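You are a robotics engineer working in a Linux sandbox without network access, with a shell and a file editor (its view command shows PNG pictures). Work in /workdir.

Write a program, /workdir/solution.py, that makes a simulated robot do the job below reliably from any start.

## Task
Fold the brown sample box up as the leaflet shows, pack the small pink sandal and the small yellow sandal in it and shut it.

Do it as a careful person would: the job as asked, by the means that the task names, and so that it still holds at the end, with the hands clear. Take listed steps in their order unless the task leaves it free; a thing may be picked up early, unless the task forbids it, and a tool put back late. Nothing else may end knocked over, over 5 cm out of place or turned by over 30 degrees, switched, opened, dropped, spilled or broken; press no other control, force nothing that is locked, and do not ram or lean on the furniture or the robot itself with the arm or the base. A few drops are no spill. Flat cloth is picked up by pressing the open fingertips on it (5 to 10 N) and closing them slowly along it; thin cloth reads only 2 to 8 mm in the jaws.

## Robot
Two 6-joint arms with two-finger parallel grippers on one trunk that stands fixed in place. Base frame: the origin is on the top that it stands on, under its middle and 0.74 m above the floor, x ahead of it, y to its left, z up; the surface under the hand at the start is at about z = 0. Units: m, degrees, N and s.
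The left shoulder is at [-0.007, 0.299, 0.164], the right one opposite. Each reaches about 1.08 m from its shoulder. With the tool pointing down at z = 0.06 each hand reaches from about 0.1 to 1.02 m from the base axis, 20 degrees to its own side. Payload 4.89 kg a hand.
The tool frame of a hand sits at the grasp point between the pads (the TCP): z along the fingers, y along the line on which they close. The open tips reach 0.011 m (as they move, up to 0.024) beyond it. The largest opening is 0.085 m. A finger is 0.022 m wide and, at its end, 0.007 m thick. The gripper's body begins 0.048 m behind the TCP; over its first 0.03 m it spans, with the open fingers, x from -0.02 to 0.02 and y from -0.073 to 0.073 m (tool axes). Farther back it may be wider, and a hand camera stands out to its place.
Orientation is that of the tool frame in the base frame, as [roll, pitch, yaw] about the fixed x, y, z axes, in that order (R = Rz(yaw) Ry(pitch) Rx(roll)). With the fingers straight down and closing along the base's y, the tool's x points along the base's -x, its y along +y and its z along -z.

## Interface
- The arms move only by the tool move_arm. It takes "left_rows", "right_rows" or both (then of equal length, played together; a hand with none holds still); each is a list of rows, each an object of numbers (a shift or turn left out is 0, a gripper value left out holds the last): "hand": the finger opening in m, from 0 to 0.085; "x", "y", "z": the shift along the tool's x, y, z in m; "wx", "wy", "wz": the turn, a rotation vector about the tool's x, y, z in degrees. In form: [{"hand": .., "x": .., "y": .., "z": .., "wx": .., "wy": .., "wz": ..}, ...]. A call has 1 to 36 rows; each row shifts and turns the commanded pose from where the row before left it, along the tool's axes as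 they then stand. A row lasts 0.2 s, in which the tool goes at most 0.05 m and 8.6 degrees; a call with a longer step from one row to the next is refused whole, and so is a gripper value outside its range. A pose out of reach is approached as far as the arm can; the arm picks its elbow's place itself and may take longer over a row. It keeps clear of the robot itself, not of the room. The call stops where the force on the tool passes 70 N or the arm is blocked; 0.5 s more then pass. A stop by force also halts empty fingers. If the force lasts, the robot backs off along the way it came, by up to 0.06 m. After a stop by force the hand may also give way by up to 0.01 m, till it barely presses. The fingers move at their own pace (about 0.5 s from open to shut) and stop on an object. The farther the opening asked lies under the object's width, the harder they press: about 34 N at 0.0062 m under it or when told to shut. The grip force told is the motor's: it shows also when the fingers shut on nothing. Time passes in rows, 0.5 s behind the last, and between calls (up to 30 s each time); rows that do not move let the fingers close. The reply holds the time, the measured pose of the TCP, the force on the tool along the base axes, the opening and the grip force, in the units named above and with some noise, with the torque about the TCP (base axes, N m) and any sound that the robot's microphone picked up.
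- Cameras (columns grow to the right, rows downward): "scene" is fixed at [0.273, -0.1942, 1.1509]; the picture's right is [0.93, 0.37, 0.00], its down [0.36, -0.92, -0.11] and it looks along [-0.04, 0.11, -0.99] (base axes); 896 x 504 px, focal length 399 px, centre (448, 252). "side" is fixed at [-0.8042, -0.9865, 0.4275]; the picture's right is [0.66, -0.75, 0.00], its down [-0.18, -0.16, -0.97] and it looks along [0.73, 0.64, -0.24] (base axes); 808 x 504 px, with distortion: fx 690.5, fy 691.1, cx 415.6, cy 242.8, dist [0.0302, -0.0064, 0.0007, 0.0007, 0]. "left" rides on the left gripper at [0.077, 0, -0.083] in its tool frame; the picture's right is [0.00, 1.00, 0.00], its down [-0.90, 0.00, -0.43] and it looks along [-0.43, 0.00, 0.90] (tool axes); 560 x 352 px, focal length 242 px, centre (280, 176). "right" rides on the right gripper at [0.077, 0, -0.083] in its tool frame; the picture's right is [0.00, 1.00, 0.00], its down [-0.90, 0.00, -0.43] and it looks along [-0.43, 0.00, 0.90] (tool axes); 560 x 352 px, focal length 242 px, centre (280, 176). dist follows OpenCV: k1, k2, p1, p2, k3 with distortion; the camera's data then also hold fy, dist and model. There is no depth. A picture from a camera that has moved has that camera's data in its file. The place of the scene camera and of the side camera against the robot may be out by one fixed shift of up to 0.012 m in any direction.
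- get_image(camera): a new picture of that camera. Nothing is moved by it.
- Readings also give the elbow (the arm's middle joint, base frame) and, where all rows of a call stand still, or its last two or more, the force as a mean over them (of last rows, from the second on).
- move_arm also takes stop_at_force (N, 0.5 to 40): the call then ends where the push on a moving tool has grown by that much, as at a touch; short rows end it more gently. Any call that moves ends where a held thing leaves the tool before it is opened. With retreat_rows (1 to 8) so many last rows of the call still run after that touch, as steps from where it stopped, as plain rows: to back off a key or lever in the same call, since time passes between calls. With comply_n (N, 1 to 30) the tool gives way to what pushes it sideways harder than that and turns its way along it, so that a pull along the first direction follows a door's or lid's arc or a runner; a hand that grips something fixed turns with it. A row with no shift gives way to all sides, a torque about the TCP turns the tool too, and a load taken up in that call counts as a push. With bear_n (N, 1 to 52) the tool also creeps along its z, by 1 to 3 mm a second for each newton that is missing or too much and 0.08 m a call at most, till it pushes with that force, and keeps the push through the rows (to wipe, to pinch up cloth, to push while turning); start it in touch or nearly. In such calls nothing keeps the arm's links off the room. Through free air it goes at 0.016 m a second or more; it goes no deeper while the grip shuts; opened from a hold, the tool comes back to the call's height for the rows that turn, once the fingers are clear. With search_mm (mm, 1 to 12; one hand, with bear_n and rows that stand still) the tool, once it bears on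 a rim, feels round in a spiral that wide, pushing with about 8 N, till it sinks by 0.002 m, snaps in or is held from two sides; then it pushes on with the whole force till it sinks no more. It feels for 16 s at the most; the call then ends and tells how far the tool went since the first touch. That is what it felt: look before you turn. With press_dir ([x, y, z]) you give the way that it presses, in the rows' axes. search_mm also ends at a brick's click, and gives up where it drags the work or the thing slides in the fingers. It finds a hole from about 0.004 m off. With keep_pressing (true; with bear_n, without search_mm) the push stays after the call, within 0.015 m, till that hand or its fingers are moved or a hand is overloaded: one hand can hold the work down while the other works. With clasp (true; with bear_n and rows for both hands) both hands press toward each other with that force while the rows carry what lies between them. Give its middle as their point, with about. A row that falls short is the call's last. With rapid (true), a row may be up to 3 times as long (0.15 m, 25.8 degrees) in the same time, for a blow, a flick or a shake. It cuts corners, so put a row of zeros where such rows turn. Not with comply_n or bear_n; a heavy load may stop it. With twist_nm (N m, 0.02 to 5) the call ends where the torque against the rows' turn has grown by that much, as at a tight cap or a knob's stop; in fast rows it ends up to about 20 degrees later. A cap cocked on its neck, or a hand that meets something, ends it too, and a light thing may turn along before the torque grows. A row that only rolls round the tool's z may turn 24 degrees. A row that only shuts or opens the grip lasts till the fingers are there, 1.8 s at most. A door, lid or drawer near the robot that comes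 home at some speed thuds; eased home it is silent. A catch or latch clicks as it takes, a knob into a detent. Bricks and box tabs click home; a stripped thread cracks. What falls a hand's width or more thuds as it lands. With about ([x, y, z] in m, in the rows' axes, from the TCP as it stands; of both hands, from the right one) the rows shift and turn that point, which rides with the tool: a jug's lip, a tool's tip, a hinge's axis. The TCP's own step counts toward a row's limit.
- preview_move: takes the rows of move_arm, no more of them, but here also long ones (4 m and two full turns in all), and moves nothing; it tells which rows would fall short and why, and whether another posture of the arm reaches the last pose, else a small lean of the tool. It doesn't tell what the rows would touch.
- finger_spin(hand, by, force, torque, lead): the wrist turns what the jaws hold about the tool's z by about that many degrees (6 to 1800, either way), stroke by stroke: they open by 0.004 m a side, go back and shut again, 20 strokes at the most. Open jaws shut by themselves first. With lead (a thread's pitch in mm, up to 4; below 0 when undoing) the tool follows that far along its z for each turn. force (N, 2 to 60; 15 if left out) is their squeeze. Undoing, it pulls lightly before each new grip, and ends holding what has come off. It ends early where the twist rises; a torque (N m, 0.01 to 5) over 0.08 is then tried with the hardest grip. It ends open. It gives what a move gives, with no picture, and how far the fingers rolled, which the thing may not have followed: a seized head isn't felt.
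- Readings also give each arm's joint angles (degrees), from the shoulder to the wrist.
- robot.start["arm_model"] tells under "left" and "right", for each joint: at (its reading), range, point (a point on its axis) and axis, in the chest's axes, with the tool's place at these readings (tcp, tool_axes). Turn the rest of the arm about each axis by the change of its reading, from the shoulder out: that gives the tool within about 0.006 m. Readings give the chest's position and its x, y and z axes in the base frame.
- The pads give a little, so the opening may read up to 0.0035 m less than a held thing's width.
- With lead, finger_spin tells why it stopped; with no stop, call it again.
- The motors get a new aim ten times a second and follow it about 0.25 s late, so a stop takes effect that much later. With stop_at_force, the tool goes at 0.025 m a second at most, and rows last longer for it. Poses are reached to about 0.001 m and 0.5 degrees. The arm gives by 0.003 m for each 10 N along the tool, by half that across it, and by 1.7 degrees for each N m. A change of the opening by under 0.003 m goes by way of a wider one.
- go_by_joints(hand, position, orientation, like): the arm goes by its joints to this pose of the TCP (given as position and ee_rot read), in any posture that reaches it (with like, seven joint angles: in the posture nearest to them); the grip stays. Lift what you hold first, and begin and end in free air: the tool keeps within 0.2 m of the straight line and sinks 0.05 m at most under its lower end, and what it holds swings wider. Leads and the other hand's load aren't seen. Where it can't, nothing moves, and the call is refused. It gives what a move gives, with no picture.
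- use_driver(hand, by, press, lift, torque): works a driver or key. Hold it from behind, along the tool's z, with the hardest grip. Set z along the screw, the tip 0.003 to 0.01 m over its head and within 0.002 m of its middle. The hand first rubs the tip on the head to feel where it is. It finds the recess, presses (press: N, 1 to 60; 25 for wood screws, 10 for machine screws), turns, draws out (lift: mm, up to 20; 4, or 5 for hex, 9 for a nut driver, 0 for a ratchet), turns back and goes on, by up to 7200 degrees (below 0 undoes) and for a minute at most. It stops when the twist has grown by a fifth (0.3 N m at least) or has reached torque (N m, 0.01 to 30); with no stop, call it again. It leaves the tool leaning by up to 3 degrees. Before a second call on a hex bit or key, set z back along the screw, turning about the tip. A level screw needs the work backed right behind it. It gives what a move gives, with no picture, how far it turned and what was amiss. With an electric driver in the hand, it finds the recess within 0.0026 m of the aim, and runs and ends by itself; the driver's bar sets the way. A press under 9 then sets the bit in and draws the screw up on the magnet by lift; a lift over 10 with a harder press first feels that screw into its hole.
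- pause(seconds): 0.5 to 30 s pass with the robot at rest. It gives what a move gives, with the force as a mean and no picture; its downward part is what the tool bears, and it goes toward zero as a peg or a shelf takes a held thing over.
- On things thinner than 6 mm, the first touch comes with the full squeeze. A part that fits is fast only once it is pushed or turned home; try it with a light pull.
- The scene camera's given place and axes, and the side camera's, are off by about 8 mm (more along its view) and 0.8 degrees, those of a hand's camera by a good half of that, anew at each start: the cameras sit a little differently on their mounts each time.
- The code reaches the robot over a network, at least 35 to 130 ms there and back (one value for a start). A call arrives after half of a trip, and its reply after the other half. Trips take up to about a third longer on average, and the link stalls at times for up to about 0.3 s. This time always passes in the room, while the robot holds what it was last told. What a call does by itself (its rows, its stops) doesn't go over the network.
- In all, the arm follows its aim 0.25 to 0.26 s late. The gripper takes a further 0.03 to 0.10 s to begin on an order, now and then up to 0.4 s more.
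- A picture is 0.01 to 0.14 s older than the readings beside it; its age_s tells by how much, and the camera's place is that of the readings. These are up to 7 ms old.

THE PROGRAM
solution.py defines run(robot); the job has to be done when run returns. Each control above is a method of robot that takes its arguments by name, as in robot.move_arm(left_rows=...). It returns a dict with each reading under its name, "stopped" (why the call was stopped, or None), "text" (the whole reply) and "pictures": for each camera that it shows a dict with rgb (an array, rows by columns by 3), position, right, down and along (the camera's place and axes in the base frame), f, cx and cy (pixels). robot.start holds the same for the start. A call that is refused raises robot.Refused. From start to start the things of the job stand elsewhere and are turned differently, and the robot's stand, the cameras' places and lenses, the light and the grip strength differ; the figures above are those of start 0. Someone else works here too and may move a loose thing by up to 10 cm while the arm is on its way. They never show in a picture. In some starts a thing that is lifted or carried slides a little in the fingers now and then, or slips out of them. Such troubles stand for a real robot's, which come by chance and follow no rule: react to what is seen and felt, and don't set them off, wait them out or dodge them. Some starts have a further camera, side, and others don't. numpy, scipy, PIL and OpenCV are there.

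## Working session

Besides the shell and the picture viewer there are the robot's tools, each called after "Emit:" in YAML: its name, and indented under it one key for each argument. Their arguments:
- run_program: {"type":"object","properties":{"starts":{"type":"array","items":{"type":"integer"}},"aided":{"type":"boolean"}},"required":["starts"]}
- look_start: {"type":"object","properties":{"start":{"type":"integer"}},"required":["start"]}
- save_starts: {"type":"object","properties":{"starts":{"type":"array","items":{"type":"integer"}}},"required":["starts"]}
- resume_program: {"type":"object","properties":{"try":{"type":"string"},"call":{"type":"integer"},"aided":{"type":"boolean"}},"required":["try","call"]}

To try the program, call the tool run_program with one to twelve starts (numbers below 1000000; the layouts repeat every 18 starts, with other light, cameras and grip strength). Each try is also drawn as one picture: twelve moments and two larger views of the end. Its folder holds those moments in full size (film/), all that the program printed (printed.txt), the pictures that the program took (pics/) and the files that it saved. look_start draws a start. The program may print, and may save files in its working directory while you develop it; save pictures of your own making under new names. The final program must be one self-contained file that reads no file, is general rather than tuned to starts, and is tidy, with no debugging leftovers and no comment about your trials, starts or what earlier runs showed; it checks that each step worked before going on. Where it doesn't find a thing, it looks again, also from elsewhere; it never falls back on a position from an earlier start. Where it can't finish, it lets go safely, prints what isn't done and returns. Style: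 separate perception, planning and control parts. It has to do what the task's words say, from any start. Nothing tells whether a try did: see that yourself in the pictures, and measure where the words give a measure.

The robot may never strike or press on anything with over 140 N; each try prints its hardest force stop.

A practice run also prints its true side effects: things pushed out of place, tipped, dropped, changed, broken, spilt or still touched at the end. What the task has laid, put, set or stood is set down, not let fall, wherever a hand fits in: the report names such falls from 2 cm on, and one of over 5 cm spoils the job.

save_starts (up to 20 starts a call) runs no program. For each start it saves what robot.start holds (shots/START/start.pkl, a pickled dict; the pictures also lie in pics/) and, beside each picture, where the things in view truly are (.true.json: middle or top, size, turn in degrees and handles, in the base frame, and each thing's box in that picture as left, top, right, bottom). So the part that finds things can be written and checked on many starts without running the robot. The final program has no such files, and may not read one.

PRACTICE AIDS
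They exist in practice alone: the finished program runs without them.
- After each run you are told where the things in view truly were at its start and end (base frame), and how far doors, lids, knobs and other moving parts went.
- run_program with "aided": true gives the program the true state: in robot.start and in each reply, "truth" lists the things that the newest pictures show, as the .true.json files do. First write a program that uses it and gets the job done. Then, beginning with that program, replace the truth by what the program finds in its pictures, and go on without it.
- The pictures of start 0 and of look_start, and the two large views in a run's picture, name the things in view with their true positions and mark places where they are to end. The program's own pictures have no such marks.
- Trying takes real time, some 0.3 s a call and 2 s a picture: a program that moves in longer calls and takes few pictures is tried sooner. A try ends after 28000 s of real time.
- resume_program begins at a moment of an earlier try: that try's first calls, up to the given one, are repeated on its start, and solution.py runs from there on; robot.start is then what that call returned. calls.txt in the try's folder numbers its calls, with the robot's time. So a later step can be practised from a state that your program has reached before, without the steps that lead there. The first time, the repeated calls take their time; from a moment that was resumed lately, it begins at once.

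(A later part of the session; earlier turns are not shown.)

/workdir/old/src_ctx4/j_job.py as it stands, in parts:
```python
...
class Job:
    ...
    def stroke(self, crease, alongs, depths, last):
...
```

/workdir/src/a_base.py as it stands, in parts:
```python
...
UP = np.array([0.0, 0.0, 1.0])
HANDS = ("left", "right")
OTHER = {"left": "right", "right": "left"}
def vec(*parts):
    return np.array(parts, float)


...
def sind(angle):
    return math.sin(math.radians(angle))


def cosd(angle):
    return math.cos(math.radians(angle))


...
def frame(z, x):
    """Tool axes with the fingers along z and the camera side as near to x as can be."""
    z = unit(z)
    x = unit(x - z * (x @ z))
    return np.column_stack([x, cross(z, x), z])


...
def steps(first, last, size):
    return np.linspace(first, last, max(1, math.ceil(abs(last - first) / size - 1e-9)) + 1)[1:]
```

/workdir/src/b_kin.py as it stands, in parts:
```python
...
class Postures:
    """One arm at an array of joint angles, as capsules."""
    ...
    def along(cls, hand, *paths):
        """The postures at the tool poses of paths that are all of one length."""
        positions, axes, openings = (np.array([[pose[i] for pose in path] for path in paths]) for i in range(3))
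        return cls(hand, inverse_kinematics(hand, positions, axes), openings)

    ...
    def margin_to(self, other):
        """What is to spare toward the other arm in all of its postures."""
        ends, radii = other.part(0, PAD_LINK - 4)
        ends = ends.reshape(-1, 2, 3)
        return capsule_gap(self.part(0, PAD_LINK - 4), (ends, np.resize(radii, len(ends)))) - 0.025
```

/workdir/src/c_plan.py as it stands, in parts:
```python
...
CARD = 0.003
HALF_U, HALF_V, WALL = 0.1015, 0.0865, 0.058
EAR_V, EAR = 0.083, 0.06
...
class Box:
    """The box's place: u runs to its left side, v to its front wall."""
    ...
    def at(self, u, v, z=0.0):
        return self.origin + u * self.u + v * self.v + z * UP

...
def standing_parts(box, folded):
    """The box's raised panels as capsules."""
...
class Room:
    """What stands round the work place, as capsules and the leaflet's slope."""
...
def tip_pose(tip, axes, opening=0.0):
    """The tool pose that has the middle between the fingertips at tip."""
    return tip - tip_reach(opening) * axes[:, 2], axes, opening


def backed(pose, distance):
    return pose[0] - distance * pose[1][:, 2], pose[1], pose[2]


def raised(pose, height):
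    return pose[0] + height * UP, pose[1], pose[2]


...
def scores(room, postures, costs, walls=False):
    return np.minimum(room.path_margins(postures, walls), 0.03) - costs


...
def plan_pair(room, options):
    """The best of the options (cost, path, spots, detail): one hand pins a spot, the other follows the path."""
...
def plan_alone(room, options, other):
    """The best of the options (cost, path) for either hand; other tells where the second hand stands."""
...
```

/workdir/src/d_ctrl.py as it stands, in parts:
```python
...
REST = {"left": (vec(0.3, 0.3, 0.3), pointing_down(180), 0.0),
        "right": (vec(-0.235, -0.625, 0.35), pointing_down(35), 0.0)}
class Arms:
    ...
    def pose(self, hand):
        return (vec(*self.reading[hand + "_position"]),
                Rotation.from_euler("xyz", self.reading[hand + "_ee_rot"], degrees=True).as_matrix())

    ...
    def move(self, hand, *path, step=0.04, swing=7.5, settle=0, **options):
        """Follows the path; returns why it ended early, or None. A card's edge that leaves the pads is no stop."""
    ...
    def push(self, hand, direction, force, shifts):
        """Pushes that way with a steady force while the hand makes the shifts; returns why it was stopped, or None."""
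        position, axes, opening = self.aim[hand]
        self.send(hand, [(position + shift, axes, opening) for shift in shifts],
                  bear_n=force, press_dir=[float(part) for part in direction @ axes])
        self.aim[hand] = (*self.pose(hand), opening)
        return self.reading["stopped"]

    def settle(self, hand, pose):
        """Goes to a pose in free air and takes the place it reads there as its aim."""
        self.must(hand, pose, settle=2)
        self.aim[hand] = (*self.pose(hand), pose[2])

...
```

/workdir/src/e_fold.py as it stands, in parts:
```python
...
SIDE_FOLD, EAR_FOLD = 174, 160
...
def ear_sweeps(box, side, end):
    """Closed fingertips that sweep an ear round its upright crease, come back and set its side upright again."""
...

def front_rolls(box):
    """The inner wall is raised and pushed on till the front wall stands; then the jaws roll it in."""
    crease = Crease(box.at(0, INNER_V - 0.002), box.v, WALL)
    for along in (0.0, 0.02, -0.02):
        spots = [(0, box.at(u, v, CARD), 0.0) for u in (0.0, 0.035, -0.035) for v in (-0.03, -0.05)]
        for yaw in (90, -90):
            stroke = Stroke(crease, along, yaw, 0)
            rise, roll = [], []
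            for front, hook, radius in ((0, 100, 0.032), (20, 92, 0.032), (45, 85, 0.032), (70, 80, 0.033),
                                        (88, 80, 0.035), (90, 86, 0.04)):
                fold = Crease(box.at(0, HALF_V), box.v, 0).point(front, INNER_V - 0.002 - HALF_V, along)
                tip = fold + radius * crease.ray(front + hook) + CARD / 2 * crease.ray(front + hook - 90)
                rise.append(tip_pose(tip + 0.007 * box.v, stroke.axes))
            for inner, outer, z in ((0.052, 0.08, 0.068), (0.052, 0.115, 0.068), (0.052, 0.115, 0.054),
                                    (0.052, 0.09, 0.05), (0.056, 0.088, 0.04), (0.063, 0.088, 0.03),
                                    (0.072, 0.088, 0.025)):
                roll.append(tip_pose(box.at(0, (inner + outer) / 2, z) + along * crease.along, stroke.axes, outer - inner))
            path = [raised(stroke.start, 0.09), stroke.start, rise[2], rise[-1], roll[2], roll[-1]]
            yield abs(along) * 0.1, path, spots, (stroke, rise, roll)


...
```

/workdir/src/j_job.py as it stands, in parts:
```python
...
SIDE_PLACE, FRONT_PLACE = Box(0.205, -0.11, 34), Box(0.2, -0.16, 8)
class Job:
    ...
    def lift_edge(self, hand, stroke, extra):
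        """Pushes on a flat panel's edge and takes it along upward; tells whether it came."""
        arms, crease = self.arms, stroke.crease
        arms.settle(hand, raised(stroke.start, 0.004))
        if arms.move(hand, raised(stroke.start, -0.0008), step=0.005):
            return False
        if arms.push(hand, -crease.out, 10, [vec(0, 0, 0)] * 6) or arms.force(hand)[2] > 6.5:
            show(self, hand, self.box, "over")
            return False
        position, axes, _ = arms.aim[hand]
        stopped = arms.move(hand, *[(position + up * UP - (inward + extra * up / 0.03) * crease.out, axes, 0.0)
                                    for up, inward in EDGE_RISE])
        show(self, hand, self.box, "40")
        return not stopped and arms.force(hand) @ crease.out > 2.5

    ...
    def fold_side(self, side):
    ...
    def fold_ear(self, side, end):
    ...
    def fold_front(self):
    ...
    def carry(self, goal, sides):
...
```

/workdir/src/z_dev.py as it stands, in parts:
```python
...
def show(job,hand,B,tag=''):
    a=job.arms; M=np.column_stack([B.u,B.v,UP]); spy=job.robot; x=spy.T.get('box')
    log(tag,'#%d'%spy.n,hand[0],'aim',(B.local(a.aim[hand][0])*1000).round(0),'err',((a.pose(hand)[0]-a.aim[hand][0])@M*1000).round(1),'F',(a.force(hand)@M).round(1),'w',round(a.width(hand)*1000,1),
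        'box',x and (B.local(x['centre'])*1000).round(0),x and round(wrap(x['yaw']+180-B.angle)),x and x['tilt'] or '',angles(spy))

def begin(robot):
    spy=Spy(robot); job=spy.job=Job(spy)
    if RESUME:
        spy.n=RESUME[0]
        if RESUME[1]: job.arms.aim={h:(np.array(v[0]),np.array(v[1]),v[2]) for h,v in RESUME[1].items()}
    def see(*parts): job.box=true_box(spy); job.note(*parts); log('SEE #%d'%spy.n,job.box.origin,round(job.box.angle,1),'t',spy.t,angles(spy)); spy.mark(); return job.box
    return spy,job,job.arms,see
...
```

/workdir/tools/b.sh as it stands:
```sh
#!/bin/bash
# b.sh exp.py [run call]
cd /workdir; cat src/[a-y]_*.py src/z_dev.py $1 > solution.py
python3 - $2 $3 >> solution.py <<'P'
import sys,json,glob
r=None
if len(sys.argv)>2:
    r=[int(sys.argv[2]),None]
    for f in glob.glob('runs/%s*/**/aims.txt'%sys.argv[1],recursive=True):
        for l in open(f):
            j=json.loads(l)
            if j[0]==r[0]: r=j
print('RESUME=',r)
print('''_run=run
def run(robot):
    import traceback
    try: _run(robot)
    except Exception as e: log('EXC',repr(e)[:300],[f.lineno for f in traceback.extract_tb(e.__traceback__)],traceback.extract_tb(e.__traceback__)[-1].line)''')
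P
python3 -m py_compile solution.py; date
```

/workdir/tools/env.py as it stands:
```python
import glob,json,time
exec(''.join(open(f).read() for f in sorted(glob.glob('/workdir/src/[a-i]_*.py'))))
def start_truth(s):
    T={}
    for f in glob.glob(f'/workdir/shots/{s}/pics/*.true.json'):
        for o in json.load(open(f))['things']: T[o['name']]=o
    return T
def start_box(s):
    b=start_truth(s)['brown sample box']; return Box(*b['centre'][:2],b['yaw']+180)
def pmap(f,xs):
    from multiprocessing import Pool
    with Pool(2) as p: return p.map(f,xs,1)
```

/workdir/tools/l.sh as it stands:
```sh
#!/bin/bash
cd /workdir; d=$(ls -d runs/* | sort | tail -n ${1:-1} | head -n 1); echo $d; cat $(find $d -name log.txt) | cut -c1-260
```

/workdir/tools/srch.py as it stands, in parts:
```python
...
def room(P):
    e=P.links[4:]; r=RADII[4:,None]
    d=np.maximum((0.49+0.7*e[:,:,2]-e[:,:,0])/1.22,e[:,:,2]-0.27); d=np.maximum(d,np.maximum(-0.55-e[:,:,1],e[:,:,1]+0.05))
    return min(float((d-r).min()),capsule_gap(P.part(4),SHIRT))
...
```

```bash
cd /workdir; ls -la --time-style=full-iso runs | tail -3; tools/l.sh 2 > /tmp/a; tools/l.sh 1 > /tmp/b; paste /tmp/a /tmp/b | expand -t 70 | cut -c1-150
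```

```text
drwxr-xr-x  3 agent agent 4096 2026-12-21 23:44:20.110503238 +0000 040_start0
drwxr-xr-x  4 agent agent 4096 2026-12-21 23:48:32.042512247 +0000 041_start0
drwxr-xr-x  4 agent agent 4096 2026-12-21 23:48:34.682512342 +0000 041_start7
runs/041_start0                                                       runs/041_start7
SEE #0 [ 0.153 -0.208  0.   ] 2.0 t 0                                 SEE #0 [ 0.176 -0.203  0.   ] 10.0 t 0 
-- 0.8 10                                                             -- 0.8 10
set [171.8  37.7  29.3] [ 0.3 -0.1  0.3] 12.4                         set [171.6   1.9  28.7] [-0.7  0.  -0.7] 13.2 
down [173.2  40.5  24. ] [ 0.2 -0.4  1.1] 13.3                        down [172.1  -1.   23.9] [0.5 0.2 1.7] 14.2 
push [165.5  40.1  23.9] [ 6.1 -1.6  2.7] 15.1                        push [164.7  -0.7  23.9] [ 6.7 -0.7  1.7] 15.9 
-- 0.8 10                                                             -- 0.8 10
set [170.9  40.5  27.3] [-0.4  0.4 -0.1] 17.1                         set [170.2   0.2  27.8] [-0.4  0.2 -0.5] 17.9 
down [172.3  40.4  24. ] [1.1 1.7 4. ] 17.9                           down [170.4   0.2  24. ] [ 0.6 -0.2  0.2] 18.7 
push [165.4  39.8  24.1] [ 7.3 -1.8  2.1] 19.7                        push [164.2   0.6  24. ] [7.8 0.8 0.4] 20.5 
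-- 0.8 10                                                             -- 0.8 10
set [169.4  38.9  27.2] [-0.6 -0.4  0.1] 21.6                         set [170.   -0.2  28. ] [ 0.1 -0.4 -1. ] 22.6 
down [172.2  40.1  24.1] [-0.9 -1.4  5.2] 22.4                        down [172.5   0.9  23.9] [ 0.7 -0.1  2.5] 23.4 
push [165.   40.   24.1] [8.6 0.4 0. ] 24.2                           push [165.1  -0.1  23.8] [ 4.9 -0.   1.3] 25.1 
-- 0.8 6                                                              -- 0.8 6
set [167.9  41.4  27.2] [-0.4 -0.1 -0.6] 26.1                         set [170.8   0.6  27.9] [-0.1 -0.4  0.3] 27.2 
down [172.5  39.8  24.8] [ 0.3  0.4 -0.1] 27.1                        down [171.7  -0.   24.1] [-1.  -0.5  3.3] 28.0 
push [165.5  39.5  24.5] [ 5.6 -1.1 -0.6] 28.9                        push [166.9  -0.4  23.8] [ 1.9 -0.9  3.1] 29.8 
-- 0.8 6                                                              -- 0.8 6
set [171.   39.3  27.9] [ 0.2  0.3 -0.2] 30.8                         set [171.9   0.6  27.3] [-0.2 -0.1  0.3] 31.8 
down [171.9  39.6  23.8] [-1.   0.2  3.2] 31.6                        down [171.6  -0.2  23.9] [ 0.8 -0.6  0.6] 32.5 
push [167.   39.6  24.1] [1.4 0.3 2.2] 33.5                           push [164.9  -0.1  24.4] [ 5.  -0.7 -0.4] 34.3 
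-- 1.5 10                                                             -- 1.5 10
set [171.3  41.2  27.4] [-0.3  0.5 -0.3] 35.5                         set [169.8  -0.2  27.5] [ 0.2  0.3 -0.2] 36.3 
down [172.   40.   23.8] [-1.9 -1.   6.2] 36.3                        down [172.6  -0.2  23.9] [-1.3  0.7  3.6] 37.3 
push [165.7  39.7  24. ] [9.3 0.4 3.7] 38.1                           push [164.8  -0.1  24. ] [6.  0.7 3.4] 39.1 
-- 1.5 10                                                             -- 1.5 10
set [170.4  40.9  26.8] [ 0.8  0.3 -0.8] 40.0                         set [170.   -0.1  26.5] [ 0.2 -0.  -0.6] 41.0 
down [171.7  39.9  23.9] [-3.5 -1.   8.6] 40.8                        down [172.2  -0.2  23.9] [-1.5  0.2  5.1] 41.8 
push [165.7  39.5  24. ] [ 8.  -0.9  3.8] 42.6                        push [164.7  -0.5  24.1] [ 7.3 -1.8  1.2] 43.6 
-- 0.0 10                                                             -- 0.0 10
set [169.6  39.3  26.7] [ 0.6  0.8 -0.1] 44.6                         set [169.6   1.   27.4] [-0.3 -0.5  0.1] 45.6 
down [171.9  40.2  24. ] [-0.9 -0.4  3.7] 45.3                        down [172.   -0.4  24.1] [0.1 0.8 1. ] 46.4 
push [165.7  40.5  24.1] [ 9.4 -0.8  1.3] 47.1                        push [164.2   0.3  25.2] [ 9.8  0.5 -0.3] 48.1 
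-- 0.8 0                                                              -- 0.8 0
set [169.6  40.   28.5] [0.1 0.7 0.4] 49.1                            set [168.1  -0.5  26.3] [0.1 0.5 0.7] 50.1 
down [171.2  40.5  23.9] [-0.1 -0.1  1.3] 50.2                        down [172.9   0.2  23.9] [0.2 0.8 2.2] 50.9 
  NOTE #40 ["stopped in row 3 (right hand): the force on the tool changed by as much as was asked; the commanded pose now lies on the row's line, as f
touch [169.1  39.7  23.9] [-0.1  0.1  0.3] 51.4 stopped in row 3 (right hand): the force on the tool changed by as much as was asked; the commanded po
-- 0.8 0                                                              -- 0.8 0
set [172.   39.9  27.2] [-0.1  0.1 -0.1] 53.5                         set [172.1  -0.3  28.1] [-0.8 -0.4 -0.2] 54.3 
down [172.1  40.   24. ] [-1.4 -1.4  6.6] 54.2                        down [172.6   0.3  24. ] [-0.7  0.1  1.4] 55.0 
  NOTE #44 ["stopped in row 4 (right hand): the force on the tool changed by as much as was asked; the commanded pose now lies on the row's line, as f
touch [169.1  40.4  23.9] [-0.8  0.6  4. ] 55.7 stopped in row 4 (right hand): the force on the tool changed by as much as was asked; the commanded po
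SEE #45 [ 0.154 -0.21   0.   ] 1.9 t 56.4 ls=1                        SEE #46 [ 0.172 -0.204  0.   ] 9.9 t 57.8 
```

```bash
cd /workdir; paste runs/039_start0/calls.txt runs/040_start0/calls.txt | head -58 | awk '{print $1,$2,"|",$5,$6,$9,$10}' | tr '\n' ';'; head -c 600 runs/040_start0/printed.txt
```

```text
1 5.7 | 1 5.7  ;2 10.4 | 2 10.4  ;3 11.6 | 3 11.6  ;4 13.1 | 4 13.1  ;5 14.3 | 5 14.3  ;6 15.7 | 6 15.7  ;7 17.0 | 7 17.0  ;8 18.4 | 8 18.4  ;9 19.6 | 9 19.6  ;10 27.0 | 10 27.0  ;11 32.0 | 11 32.0  ;12 33.0 | 12 32.9  ;13 34.2 | 13 34.1  ;14 35.4 | 14 35.3  ;15 36.9 | 15 36.9  ;16 37.7 | 16 37.6  ;17 39.5 | 17 39.4  ;18 41.3 | 18 41.2  ;19 42.1 | 19 42.0  ;20 43.3 | 20 43.1  ;21 44.1 | 21 43.9  ;22 45.9 | 22 45.7  ;23 47.6 | 23 47.5  ;24 51.0 | 24 50.9  ;25 54.8 | 25 54.6  ;26 57.6 | 26 57.4  ;27 59.0 | 27 58.7  ;28 66.2 | 28 65.9  ;29 67.1 | 29 66.9  ;30 70.5 | 30 70.2  ;31 71.6 | 31 71.2  ;32 73.8 | 32 73.4  ;33 76.5 | 33 75.3  ;34 78.5 | 34 77.3  ;35 86.3 | 35 85.2  ;36 89.2 | 36 87.3  ;37 90.2 | 37 88.3  ;38 91.3 | 38 89.5  ;39 92.3 | 39 90.5  ;40 93.9 | 40 92.0  ;41 94.7 | 41 92.8  ;42 96.4 | 42 94.5  ;43 98.2 | 43 96.3  ;44 99.0 | 44 97.0  ;45 100.2 | 45 98.2  ;46 100.9 | 46 99.2  ;47 102.7 | 47 101.0  ;48 104.5 | 48 102.8  ;49 107.9 | 49 106.1  ;50 111.7 | 50 109.9  ;51 114.5 | 51 112.6  ;52 115.8 | 52 114.0  ;53 120.4 | 53 118.6  ;54 123.7 | 54 119.8  ;55 124.8 | 55 121.5  ;56 125.8 | 56 123.0  ;57 126.6 |    ;58 127.6 |    ;
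```

```bash
cd /workdir; python3 - <<'P'
p='/workdir/src/j_job.py'; s=open(p).read()
a=s.index("        arms.settle(hand, raised(stroke.start, 0.004))"); b=s.index("        position, axes, _ = arms.aim[hand]\n        stopped")
s=s[:a]+'''        arms.settle(hand, raised(stroke.start, 0.006))
        if arms.move(hand, raised(stroke.start, 0.002), raised(stroke.start, -0.0015), step=0.005):
            return False
        ground = arms.pose(hand)[0][2]
        show(self, hand, self.box, "ground")
        if arms.push(hand, -crease.out, 10, [vec(0, 0, 0)] * 7) or arms.pose(hand)[0][2] > ground + 0.0015:
            show(self, hand, self.box, "over")
            return False
        show(self, hand, self.box, "push")
'''+s[b:]
open(p,'w').write(s)
P
cat > exp/x8.py <<'P'
def run(robot):
    spy,job,a,see=begin(robot); box=see()
    job.fold_side(1); see()
    job.carry(SIDE_PLACE,(1,)); see()
    job.fold_side(-1); see()
    for s,e in ((-1,-1),(-1,1),(1,1)): job.fold_ear(s,e); see()
    job.carry(FRONT_PLACE,(1,-1)); see()
    job.fold_ear(1,-1); see()
    job.fold_front(); see()
P
tools/b.sh exp/x8.py 038 9
```

```text
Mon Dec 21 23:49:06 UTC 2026
```

Emit:
resume_program:
  try: "038_start0"
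  call: 9
  aided: true

```text
start 0: the program ran to its end; ended at 192 s after 71 calls; force stops 0; side effects: none; picture: runs/042_start0/film.png
truly, at the start (base frame, m): brown sample box middle [0.153, -0.208, 0.002], turned -178.0 degrees; small pink sandal middle [0.058, 0.243, 0.015], turned 25.0 degrees; brown sample box inside top [0.153, -0.21, 0.003], turned -178.0 degrees; small yellow sandal middle [0.193, 0.066, 0.015], turned -149.0 degrees; box leaflet middle [0.609, -0.33, 0.133], turned -93.0 degrees; grey t-shirt middle [0.43, -0.019, 0.047]; folded teal t-shirt middle [0.467, -0.724, 0.029], turned -89.0 degrees; folded teal t-shirt middle [0.484, -0.719, 0.009], turned -91.0 degrees; brown sample box left lid wing middle [0.28, -0.434, 0.002], turned to 0.0 degrees (shut 90.0, open 0.0); jewel stud middle [0.438, 0.234, 0.022], turned 0.0 degrees; brown sample box left back ear middle [0.287, -0.317, 0.002], turned to 0.0 degrees (shut 90.0, open 0.0); low glitter strap middle [0.524, 0.302, 0.025], turned 0.0 degrees; tall silver strap middle [0.47, 0.302, 0.034], turned 0.0 degrees; brown sample box left front ear middle [0.28, -0.092, 0.002], turned to -0.0 degrees (shut 90.0, open 0.0)
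truly, at the end (base frame, m): brown sample box middle [0.2, -0.162, 0.002], turned -172.0 degrees; small pink sandal middle [0.058, 0.243, 0.015], turned 25.0 degrees; brown sample box inside top [0.2, -0.163, 0.003], turned -172.0 degrees; small yellow sandal middle [0.103, 0.168, 0.015], turned -169.0 degrees; brown sample box right side middle [0.099, -0.176, 0.031], turned to 88.2 degrees (shut 90.0, open 0.0); brown sample box right front ear middle [0.082, -0.065, 0.031], turned to -3.0 degrees (shut 90.0, open 0.0); brown sample box right back ear middle [0.113, -0.288, 0.03], turned to -3.4 degrees (shut 90.0, open 0.0); brown sample box left lid wing middle [0.35, -0.373, 0.002], turned to 0.8 degrees (shut 90.0, open 0.0); brown sample box lid flap middle [0.246, -0.491, 0.002], turned to 0.8 degrees (shut 90.0, open 0.0); brown sample box lid middle [0.231, -0.386, 0.002], turned to 0.0 degrees (shut 90.0, open 0.0); brown sample box front wall middle [0.184, -0.047, 0.002], turned to -0.2 degrees (shut 90.0, open 0.0); brown sample box back wall middle [0.216, -0.276, 0.002], turned to 0.0 degrees (shut 90.0, open 0.0); brown sample box wall top middle [0.18, -0.015, 0.002], turned to 0.9 degrees (shut 90.0, open 0.0); brown sample box left front ear middle [0.265, -0.062, 0.035], turned to 77.8 degrees (shut 90.0, open 0.0); brown sample box left side middle [0.305, -0.147, 0.03], turned to 81.5 degrees (shut 90.0, open 0.0); brown sample box inner wall middle [0.175, 0.017, 0.003], turned to 1.0 degrees (shut 90.0, open 0.0)
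truly, parts that move: brown sample box left lid wing turns from 90 (shut) to 0 (open) degrees: 0 at the start, 0 to 0.8 on the way, 0.8 at the end; brown sample box left back ear turns from 90 (shut) to 0 (open) degrees: 0 at the start, -78.7 to 0 on the way, -30.1 at the end; brown sample box left front ear turns from 90 (shut) to 0 (open) degrees: -0 at the start, -78.7 to 154.9 on the way, 77.8 at the end; brown sample box inner wall turns from 90 (shut) to 0 (open) degrees: -0 at the start, -0 to 1.2 on the way, 1 at the end; brown sample box wall top turns from 90 (shut) to 0 (open) degrees: -0 at the start, -0.1 to 1 on the way, 0.9 at the end; brown sample box front wall turns from 90 (shut) to 0 (open) degrees: -0 at the start, -0.6 to 0.4 on the way, -0.2 at the end; brown sample box right front ear turns from 90 (shut) to 0 (open) degrees: -0 at the start, -78.9 to 0.3 on the way, -3 at the end; brown sample box right side turns from 90 (shut) to 0 (open) degrees: 0 at the start, 0 to 162 on the way, 88.2 at the end
```

```bash
cd /workdir; tools/l.sh
```

```text
runs/042_start0
SEE #9 [ 0.153 -0.208  0.   ] 1.9 t 0 
ground #16 r aim [172.  40.  23.] err [0.8 0.6 1.3] F [-0.8 -0.4  6.2] w 0.0 box [-0. -1.  2.] 0  
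push #17 r aim [165.  41.  24.] err [0. 0. 0.] F [7.5 0.7 1.3] w 0.0 box [-0. -1.  2.] 0  
40 #18 r aim [144.  41.  57.] err [ 4.2 -1.3  4.1] F [17.6 -2.5 11.4] w 0.0 box [-0. -2.  2.] 0  ls=41
deep #20 r aim [68. 40. 29.] err [0.5 0.  9.3] F [ 1.8 -3.8 26.3] w 0.0 box [-0. -2.  2.] 0  lbe=-79 lfe=-79 ls=161
free #22 r aim [125.  40. 125.] err [ 1.1 -1.  -0.3] F [-0.3 -0.1  1. ] w 0.0 box [-0. -1.  2.] 0  lbe=-39 lfe=-39 ls=86
SEE #22 [ 0.153 -0.209  0.   ] 1.5 t 53.1 lbe=-39 lfe=-39 ls=86
shut #26 l aim [102.  30.  52.] err [0.5 0.5 1.5] F [ 0.3  0.1 -0.4] w 2.9 box [0. 0. 2.] 0  lbe=-39 lfe=-39 ls=90
there #27 l aim [102.  30.  52.] err [-2.1  0.6  1.5] F [-0.4  0.9  5.7] w 2.9 box [-1. -0.  2.] 0  lbe=-39 lfe=-39 ls=90
free #28 l aim [118.  30. 122.] err [-2.9  0.6 -0.1] F [ 0.4 -0.3 -1.1] w 70.2 box [-1. -0.  2.] 0  lbe=-39 lfe=-39 ls=87
SEE #28 [ 0.204 -0.111  0.   ] 34.5 t 70.9 lbe=-39 lfe=-39 ls=87
ground #35 r aim [-172.   70.   23.] err [ 0.3 -0.9  1.1] F [-0.5  0.8  0.4] w 0.0 box [0. 0. 2.] -1  lbe=-39 lfe=-39 ls=87
push #36 r aim [-164.   69.   24.] err [0. 0. 0.] F [-9.  -1.3  3.4] w 0.0 box [0. 0. 2.] -1  lbe=-39 lfe=-39 ls=87
40 #37 r aim [-143.   69.   57.] err [-4.1 -0.9  2.4] F [-23.4  -2.3  14.7] w 0.0 box [ 2. -0.  2.] 0  lbe=-39 lfe=-39 ls=87 rs=39
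deep #39 r aim [-58.  55.  32.] err [0.7 0.1 8.6] F [-14.2  -4.1  30.6] w 0.0 box [ 2. -0.  2.] 0  lbe=-39 lfe=-39 ls=87 rbe=-79 rfe=-79 rs=162
free #41 r aim [-125.   68.  125.] err [ 2.4  1.  -0.7] F [-0.4  0.6 -1.5] w 0.0 box [1. 0. 2.] 0  lbe=-39 lfe=-39 ls=87 rbe=-40 rfe=-40 rs=88
SEE #41 [ 0.205 -0.11   0.   ] 34.8 t 101.9 lbe=-39 lfe=-39 ls=87 rbe=-40 rfe=-40 rs=88
hold #46 l aim [ 50. 165.   7.] err [-1.3 -2.  15.6] F [-2.6  5.4 42.7] w 53.4 box [0. 0. 2.] 0  lfe=-39 ls=87 rbe=-40 rfe=-40 rs=88
swept #47 r aim [-67. -47.  53.] err [ 0.4  1.8 -2.1] F [-1.4  0.5  0.5] w 0.0 box [27. 11.  2.] 6  lfe=-39 ls=87 rbe=-2 rfe=-39 rs=112
  NOTE #49 ['stopped in row 3 (left hand): the held thing left the tool; the commanded pose is now the measured one'] [([0.1507, 0.055, 0.0311], [-0.5, -0.1, 0.5], [-0.03, -0.02, 0.04])]
free #50 r aim [ -69. -117.  113.] err [-0.1  0.1 -1.2] F [0.4 0.6 0.5] w 0.0 box [27. 11.  2.] 6  lfe=-39 ls=87 rbe=-2 rfe=-39 rs=88
SEE #50 [ 0.221 -0.086  0.   ] 40.9 t 120.8 lfe=-39 ls=87 rbe=-2 rfe=-39 rs=88
hold #56 l aim [   5. -184.    5.] err [-2.5 -1.3 19.7] F [-1.4  8.1 44.2] w 53.1 box [-1. -2.  2.] 0  lbe=-30 rbe=-2 rfe=-39 rs=88
swept #57 r aim [-69.  43.  53.] err [-2.3  0.6  2.8] F [-0.4 -1.   0.7] w 0.0 box [ 14. -11.   2.] -5  iw=1 lbe=-30 llw=1 lf=1 rbe=-3 rfe=-3 rs=120 wt=1
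upright #58 r aim [-104.   63.   70.] err [-1.3  1.5  4.2] F [ 0.4 -0.1 -0.1] w 0.0 box [ 14. -11.   2.] -5  iw=1 lbe=-30 llw=1 lf=1 rbe=-3 rfe=-3 rs=88 wt=1
  NOTE #60 ['stopped in row 3 (left hand): the held thing left the tool; the commanded pose is now the measured one'] [([0.344, -0.2231, 0.0358], [0.9, 0.4, 1.0], [0.0, -0.01, 0.01])]
free #61 r aim [-132.   63.  120.] err [0.2 0.6 3.6] F [-0.9 -0.3 -0.5] w 0.0 box [13. -9.  2.] -5  lbe=-30 llw=1 ls=87 lf=1 rbe=-3 rfe=-3 rs=88 wt=1
SEE #61 [ 0.237 -0.084  0.   ] 36.1 t 139.7 lbe=-30 llw=1 ls=87 lf=1 rbe=-3 rfe=-3 rs=88 wt=1
hold #67 r aim [  -0. -180.    7.] err [ 0.5 -0.4 15.4] F [-11.5   0.7  45.3] w 53.4 box [0. 0. 2.] 0  lbe=-30 lfe=-39 llw=1 ls=87 lf=1 rbe=-3
swept #68 l aim [75. 48. 54.] err [-1.5 -0.7  3.5] F [-0.7  1.   1.5] w 0.0 box [0. 0. 2.] 0  iw=1 lbe=-30 lfe=155 llw=1 ls=83 lf=1 rbe=-3 wt=1
  NOTE #70 ['stopped in row 3 (right hand): the held thing left the tool; the commanded pose is now the measured one'] [([0.3425, -0.2292, 0.0299], [-0.5, -1.2, -0.4], [-0.02, -0.01, 0.01])]
free #71 l aim [ 78. 120. 114.] err [0.5 1.7 4. ] F [ 1.   0.5 -0.9] w 0.0 box [-2.  0.  2.] 0  iw=1 lbe=-30 lfe=78 llw=1 ls=82 rbe=-3 wt=1
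SEE #71 [ 0.235 -0.085  0.   ] 36.1 t 167.5 iw=1 lbe=-30 lfe=78 llw=1 ls=82 rbe=-3 wt=1
shut #75 l aim [-102.   -0.   52.] err [ 0.1  1.2 -2.1] F [ 0.6  0.2 -0.6] w 2.7 box [0. 0. 2.] 0  iw=1 lbe=-30 lfe=78 ls=82 rbe=-3 rfe=-3 rs=90 wt=1
there #76 l aim [-102.   -0.   52.] err [-0.4 -0.1 -0.6] F [-1.   0.5 -0.7] w 2.7 box [-0. -2.  2.] 0  iw=1 lbe=-30 lfe=78 ls=82 rbe=-3 rfe=-3 rs=90 wt=1
free #77 l aim [-118.   -0.  122.] err [-1.7  0.7 -0.8] F [ 0.2 -0.6  0. ] w 70.0 box [-0. -2.  2.] 0  iw=1 lbe=-30 lfe=78 ls=82 rbe=-3 rfe=-3 rs=88 wt=1
SEE #77 [ 0.2   -0.162  0.   ] 8.0 t 185.2 iw=1 lbe=-30 lfe=78 ls=82 rbe=-3 rfe=-3 rs=88 wt=1
  NOTE #78 ['right hand out of reach, approached as far as the arm can: row 20 (row 20: the arm would meet the other arm; short by 0.044 m and 7.0 degrees)'] [([0.3714, -0.4884, 0.1039], [-0.5, -0.4, -0.3], [0.02, 0.01, -0.02])]
travel stopped fell short [ 0.3714 -0.4884  0.1039] [ 0.36980421 -0.43765624  0.09302004]
  NOTE #79 ['right hand out of reach, approached as far as the arm can: row 1 (row 1: the arm would meet the other arm; short by 0.046 m and 7.0 degrees)'] [([0.3713, -0.4884, 0.1039], [0.8, -0.1, 0.1], [-0.01, 0.02, 0.01])]
travel stopped fell short [ 0.3713 -0.4884  0.1039] [ 0.36980421 -0.43765624  0.09302004]
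  NOTE #80 ['right hand out of reach, approached as far as the arm can: row 1 (row 1: the arm would meet the other arm; short by 0.044 m and 7.0 degrees)'] [([0.3713, -0.4884, 0.1038], [-0.2, 1.1, -0.6], [0.0, -0.01, 0.02])]
travel stopped fell short [ 0.3713 -0.4884  0.1038] [ 0.36980421 -0.43765624  0.09302004]
EXC Failed('the right hand was stopped (fell short)') [929, 923, 791, 745, 718, 540] raise Failed(f"the {hand} hand was stopped ({stopped})")
```

```bash
cd /workdir; python3 - <<'P'
p='/workdir/src/e_fold.py'; s=open(p).read()
a=s.index("def front_rolls")
s=s[:a]+'''def ear_twists(box, side, end):
    """An ear is grasped from above and turned round its upright crease."""
    corner, out = box.at(side * HALF_U, end * EAR_V, 0.034), side * box.u
    places = [box.at(u, v, CARD) for u, v in ((0, 0.175), (0.06, 0.175), (-0.06, 0.175), (-side * 0.04, -end * 0.03),
                                              (0, -0.18), (0.08, -0.22), (0.08, -0.27))]
    spots = [(0, place, 0.0) for place in places]
    for lean in (0, 15, -15):
        for camera in (1, -1):
            def grasp(angle, opening=0.0):
                ray = cosd(angle) * end * box.v - sind(angle) * out
                return tip_pose(corner + 0.036 * ray, frame(-cosd(lean) * UP - sind(lean) * ray, camera * ray), opening)

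            path = [grasp(angle) for angle in steps(-60, EAR_FOLD, 20)]
            yield abs(lean) * 2e-4, path[::2], spots, path


'''+s[a:]
open(p,'w').write(s)
P
cat > tools/s15.py <<'P'
import os; os.environ['OPENBLAS_NUM_THREADS']='1'
exec(open('/workdir/tools/env.py').read())
f=lambda b:'%3.0f%s'%(b[0]*1000,b[1][0][0]) if b[1] else '  - '
def job(a):
    B=Box(*a); room=Room(); o=[]
    d=lambda c,ps:min(np.linalg.norm(B.at(*p)[:2]-c) for p in ps)
    sh=d((0.43,-0.019),((.141,.128),(.1,.207),(.1,.083),(.1,0),(.141,-.128)))-0.125
    po=d((0,0),[(-.1015,v) for v in (0,.04,.083,.143)]+[(-.141,.128),(-.141,-.128)])-0.052
    rb=d((0.06,-0.42),[(-.141,-.128),(-.1015,-.143),(-.05,-.143)])-0.095
    if sh<0.002 or po<0.003 or rb<0.002 or max(B.at(.142,-.3)[0],B.at(.096,-.356)[0])>0.495: return
    room.walls=standing_parts(B,{('side',1),('side',-1)})
    for s in (1,-1):
        for e in (1,-1): o.append(plan_pair(room,ear_twists(B,s,e)))
    return a,'sh%.0f po%.0f rb%.0f'%(sh*1000,po*1000,rb*1000),'LF LB RF RB',' '.join(map(f,o))
for r in pmap(job,[(x/1000,y/1000,az) for az in range(-20,50,10) for x in range(140,260,25) for y in range(-220,-30,25)]):
    if r: print(*r)
P
time python3 tools/s15.py | awk '{printf "%s%s%s %s %s %s %s | ", $1,$2,$3,$11,$12,$13,$14; if(NR%3==0) print ""}'
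```

```text
(0.165,-0.195,-10) 17l - 14r - | (0.165,-0.045,-10) -1l 30r - - | (0.165,-0.07,0) 16l 30r - -2l | 
(0.165,-0.045,0) 19l 30r - 2l | (0.19,-0.045,0) -3l 30r -4r 9l | (0.19,-0.045,10) 19l 21r - 11l | 
(0.19,-0.145,20) 28l 30r 14r - | (0.215,-0.17,20) 11l 30r 24r - | (0.215,-0.145,20) 10l 30r 22r - | 
(0.215,-0.12,20) 10l 30r 6l - | (0.165,-0.145,30) 26r 30r 24r - | (0.19,-0.17,30) 27r 30r 16r - | 
(0.19,-0.145,30) 27r 30r 25r - | (0.19,-0.12,30) 21r 25r 9r - | (0.215,-0.22,30) 27r 30r - - | 
(0.215,-0.195,30) 27r 30r 5r - | (0.215,-0.17,30) 27r 30r 17r - | (0.215,-0.145,30) 27r 30r 26r - | 
(0.215,-0.12,30) 24r 16r 19r - | (0.14,-0.145,40) 27r 25r 18r - | (0.14,-0.12,40) 27r 28r 24r - | 
(0.14,-0.095,40) 25r 22r -1r - | (0.165,-0.17,40) 27r 26r 6r - | (0.165,-0.145,40) 27r 28r 18r - | 
(0.165,-0.12,40) 27r 19r 25r - | (0.19,-0.22,40) 28r 30r - - | (0.19,-0.195,40) 27r 28r - - | 
(0.19,-0.17,40) 27r 28r 7r - | (0.19,-0.145,40) 27r 23r 19r - | 
real	0m6.525s
user	0m9.623s
sys	0m2.673s
```

```bash
cd /workdir; cat > tools/s16.py <<'P'
import os; os.environ['OPENBLAS_NUM_THREADS']='1'
exec(open('/workdir/tools/env.py').read())
def grasps(B,sides):
    for s in sides:
        for v in (-0.02,0.0,0.03,0.06):
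            for lean in (0,20,-20,40,-40,55):
                for cam in (1,-1):
                    z=-cosd(lean)*UP-sind(lean)*B.v
                    yield (s,v,lean),tip_pose(B.at(s*HALF_U,v,0.032),frame(z,cam*B.v))
def pair(room,opts,G):
    best=(-1,None); opts=list(opts); G=list(G)
    for h in HANDS:
        P=Postures.along(h,*[o[1] for o in opts]); own=scores(room,P,vec(*[o[0] for o in opts]))
        H=Postures.along(OTHER[h],*[(g,backed(g,0.06)) for _,g in G]); hm=scores(room,H,0); H=H[:,0]
        for i in np.argsort(-own)[:25]:
            if own[i]<=max(best[0],0): break
            m=np.minimum(np.minimum(hm,H.margin_to(P[i])),own[i])
            if m.max()>best[0]: best=(m.max(),h[0],G[m.argmax()][0])
    return '%3.0f %s %s'%(best[0]*1000,*best[1:]) if best[0]>0.002 else '-'
def job(a):
    B=Box(*a); room=Room(); o=[]
    d=lambda c,ps:min(np.linalg.norm(B.at(*p)[:2]-c) for p in ps)
    sh=d((0.43,-0.019),((.1,.207),(.1,.083),(.1,0),(.1,-.083)))-0.125
    po=d((0,0),[(-.1015,v) for v in (0,.04,.083)]+[(-.141,-.128)])-0.052
    rb=d((0.06,-0.42),[(-.141,-.128),(-.1015,-.143),(-.05,-.143)])-0.095
    if sh<0.002 or po<0.003 or rb<0.002 or max(B.at(.142,-.3)[0],B.at(.096,-.356)[0])>0.495: return
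    r=pair(room,[(c,p[:5]) for c,p,_,_ in ear_sweeps(B,-1,-1)],grasps(B,(-1,))),pair(room,ear_twists(B,-1,-1),grasps(B,(1,-1)))
    if r!=('-','-'): return a,'sh%.0f po%.0f rb%.0f'%(sh*1000,po*1000,rb*1000),'sweep',r[0],'twist',r[1]
for r in pmap(job,[(x/1000,y/1000,az) for az in range(-20,50,10) for x in range(140,260,25) for y in range(-195,-60,25)]):
    if r: print(*r)
P
time python3 tools/s16.py
```

```text
(0.14, -0.095, -20) sh26 po11 rb113 sweep - twist   8 r (1, -0.02, 20)
(0.14, -0.07, -20) sh41 po5 rb138 sweep - twist  19 r (1, -0.02, 0)
(0.165, -0.095, -20) sh6 po34 rb113 sweep - twist   2 r (1, -0.02, 20)
(0.165, -0.07, -20) sh18 po26 rb138 sweep  16 r (-1, 0.06, 20) twist  18 r (1, -0.02, 40)
(0.19, -0.07, -10) sh3 po46 rb130 sweep   9 r (-1, 0.06, 20) twist -
(0.215, -0.12, 10) sh6 po63 rb59 sweep   4 r (-1, 0.06, 20) twist -
(0.215, -0.095, 10) sh5 po53 rb84 sweep   6 r (-1, 0.03, 20) twist -
(0.19, -0.07, 20) sh22 po19 rb91 sweep   6 r (-1, 0.06, 0) twist -
(0.19, -0.07, 30) sh9 po26 rb88 sweep   4 r (-1, 0.03, 0) twist -
real	0m5.212s
user	0m7.818s
sys	0m1.860s
```

```bash
cd /workdir; cat > tools/s17.py <<'P'
import os; os.environ['OPENBLAS_NUM_THREADS']='1'
exec(open('/workdir/tools/env.py').read())
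f=lambda b:'%3.0f%s'%(b[0]*1000,b[1][0][0]) if b[1] else '  - '
def job(a):
    B=Box(*a); room=Room(); o=[]
    d=lambda c,ps:min(np.linalg.norm(B.at(*p)[:2]-c) for p in ps)
    sh=d((0.43,-0.019),((.1,.207),(.1,.083),(.1,0),(.1,-.083)))-0.125
    po=d((0,0),[(-.1015,v) for v in (0,.04,.083)]+[(-.141,-.128)])-0.052
    rb=d((0.06,-0.42),[(-.141,-.128),(-.1015,-.143),(-.05,-.143)])-0.095
    if sh<0.002 or po<0.003 or rb<0.002 or max(B.at(.142,-.3)[0],B.at(.096,-.356)[0])>0.5: return
    room.walls=standing_parts(B,{('side',1),('side',-1)})
    ahead=lambda t:sind(t)*B.v+cosd(t)*B.u
    S=list(ear_sweeps(B,-1,-1)); 
    sp=[(0,p,0.0) for _,p,_ in S[0][2]]+[(0,B.at(u,v,CARD),0.0) for u,v in ((0.12,-0.25),(0.07,-0.335),(0.08,0.19),(-0.08,0.19))]
    ok=[(c,p[:5],sp,x) for c,p,_,x in S if -p[0][1][:,2]@ahead(10)<0.03]
    r=plan_pair(room,ok); r2=plan_pair(room,[(c,p,sp,x) for c,p,_,x in ear_twists(B,-1,-1)])
    r3=plan_alone(room,[(c,p) for c,p,_,x in ear_twists(B,-1,-1)],REST)
    if max(r[0],r2[0])>0.003: return a,'sh%.0f po%.0f rb%.0f'%(sh*1000,po*1000,rb*1000),'sweep',f(r),'twist',f(r2),'alone',f(r3)
for r in pmap(job,[(x/1000,y/1000,az) for az in range(-30,50,10) for x in range(140,260,20) for y in range(-180,-50,20)]):
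    if r: print(*r)
P
time python3 tools/s17.py
```

```text
(0.14, -0.14, -20) sh6 po26 rb68 sweep  25r twist   -  alone  19l
(0.14, -0.12, -20) sh14 po21 rb88 sweep  24r twist   -  alone  27l
(0.14, -0.1, -20) sh23 po13 rb108 sweep   9r twist   2r alone  25l
(0.14, -0.08, -20) sh35 po7 rb128 sweep  17r twist  21r alone  21r
(0.16, -0.1, -20) sh7 po31 rb108 sweep   9r twist  -2r alone  25l
(0.16, -0.08, -20) sh20 po27 rb128 sweep  16r twist  21r alone  21r
(0.16, -0.06, -20) sh23 po17 rb148 sweep  23r twist  13r alone  13r
(0.18, -0.08, -20) sh4 po44 rb129 sweep  16r twist  13r alone  13r
(0.18, -0.06, -20) sh3 po36 rb149 sweep  23r twist  19r alone  19r
(0.14, -0.16, -10) sh37 po29 rb33 sweep  12l twist  12l alone  17l
(0.14, -0.14, -10) sh44 po16 rb53 sweep  19r twist   9l alone  30l
(0.14, -0.12, -10) sh53 po6 rb73 sweep  26r twist  -4l alone  21l
(0.16, -0.18, -10) sh13 po58 rb16 sweep   6l twist   -  alone   - 
(0.16, -0.16, -10) sh18 po44 rb35 sweep  11l twist  13l alone  13l
(0.16, -0.14, -10) sh26 po33 rb55 sweep  16r twist  12l alone  30l
(0.16, -0.12, -10) sh35 po25 rb75 sweep  25r twist   7l alone  30l
(0.16, -0.1, -10) sh33 po22 rb95 sweep  23r twist  -5l alone  27l
(0.16, -0.08, -10) sh32 po19 rb114 sweep  12r twist  -2l alone  27l
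(0.16, -0.06, -10) sh34 po15 rb134 sweep  17r twist  -1l alone  10l
(0.18, -0.14, -10) sh8 po51 rb60 sweep  17r twist  13l alone  30l
(0.18, -0.12, -10) sh17 po45 rb79 sweep  25r twist  12l alone  30l
(0.18, -0.1, -10) sh13 po42 rb98 sweep  27r twist   9l alone  30l
(0.18, -0.08, -10) sh12 po38 rb118 sweep  20r twist   1l alone  27l
(0.18, -0.06, -10) sh14 po35 rb137 sweep  17r twist  11l alone  13l
(0.14, -0.14, 0) sh69 po17 rb44 sweep  16l twist   7l alone  13l
(0.16, -0.16, 0) sh55 po45 rb22 sweep   6l twist   -  alone   - 
(0.16, -0.14, 0) sh49 po30 rb42 sweep  12l twist  -2l alone  12l
(0.16, -0.12, 0) sh46 po17 rb62 sweep   5l twist  18l alone  30l
(0.16, -0.1, 0) sh45 po9 rb82 sweep  14r twist  13l alone  30l
(0.16, -0.08, 0) sh46 po7 rb102 sweep  22r twist   7l alone  28l
(0.16, -0.06, 0) sh50 po10 rb122 sweep  17r twist  13l alone  27l
(0.18, -0.16, 0) sh36 po58 rb23 sweep   8l twist   -  alone   - 
(0.18, -0.14, 0) sh30 po45 rb43 sweep   4l twist   1l alone  13l
(0.18, -0.12, 0) sh26 po35 rb63 sweep  13l twist   5l alone  30l
(0.18, -0.1, 0) sh25 po28 rb83 sweep  13r twist   9l alone  30l
(0.18, -0.08, 0) sh27 po27 rb103 sweep  20r twist  15l alone  30l
(0.18, -0.06, 0) sh31 po29 rb123 sweep  21r twist  12l alone  30l
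(0.2, -0.16, 0) sh17 po73 rb28 sweep  10l twist   -  alone  -3l
(0.2, -0.14, 0) sh10 po62 rb47 sweep   6l twist  -5l alone  17l
(0.2, -0.12, 0) sh6 po53 rb67 sweep   6l twist   6l alone  30l
(0.2, -0.1, 0) sh5 po48 rb86 sweep  12r twist  -2l alone  30l
(0.2, -0.08, 0) sh7 po47 rb106 sweep  20r twist   6l alone  30l
(0.2, -0.06, 0) sh11 po49 rb125 sweep  27r twist  12l alone  30l
(0.14, -0.12, 10) sh81 po9 rb47 sweep   8l twist  -2l alone  16l
(0.16, -0.14, 10) sh62 po37 rb29 sweep   7l twist   -  alone  -2l
(0.16, -0.12, 10) sh61 po20 rb49 sweep  10l twist  -1l alone  18l
(0.16, -0.1, 10) sh58 po6 rb68 sweep   5r twist   9l alone  30l
(0.18, -0.14, 10) sh42 po48 rb35 sweep   9l twist   -  alone   1l
(0.18, -0.12, 10) sh41 po34 rb53 sweep   9l twist   -  alone  21l
(0.18, -0.1, 10) sh39 po23 rb73 sweep  15l twist  -3l alone  30l
(0.18, -0.08, 10) sh33 po16 rb92 sweep  14r twist   1l alone  30l
(0.18, -0.06, 10) sh28 po14 rb111 sweep  21r twist   6l alone  30l
(0.2, -0.12, 10) sh21 po50 rb56 sweep   5l twist   -  alone  24l
(0.2, -0.08, 10) sh14 po35 rb96 sweep  12r twist  -3r alone  30l
(0.2, -0.06, 10) sh9 po34 rb116 sweep  20r twist   7r alone  30l
(0.14, -0.1, 20) sh77 po7 rb57 sweep   8l twist   -  alone  19l
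(0.18, -0.06, 20) sh28 po7 rb99 sweep  13r twist  -0l alone  30l
(0.2, -0.06, 20) sh11 po26 rb103 sweep  13r twist   4l alone  30l
(0.18, -0.06, 30) sh12 po12 rb94 sweep   6r twist  -0l alone   7l
(0.14, -0.06, 40) sh40 po10 rb85 sweep   3r twist   -  alone   - 
real	1m51.355s
user	2m35.114s
sys	1m3.801s
```

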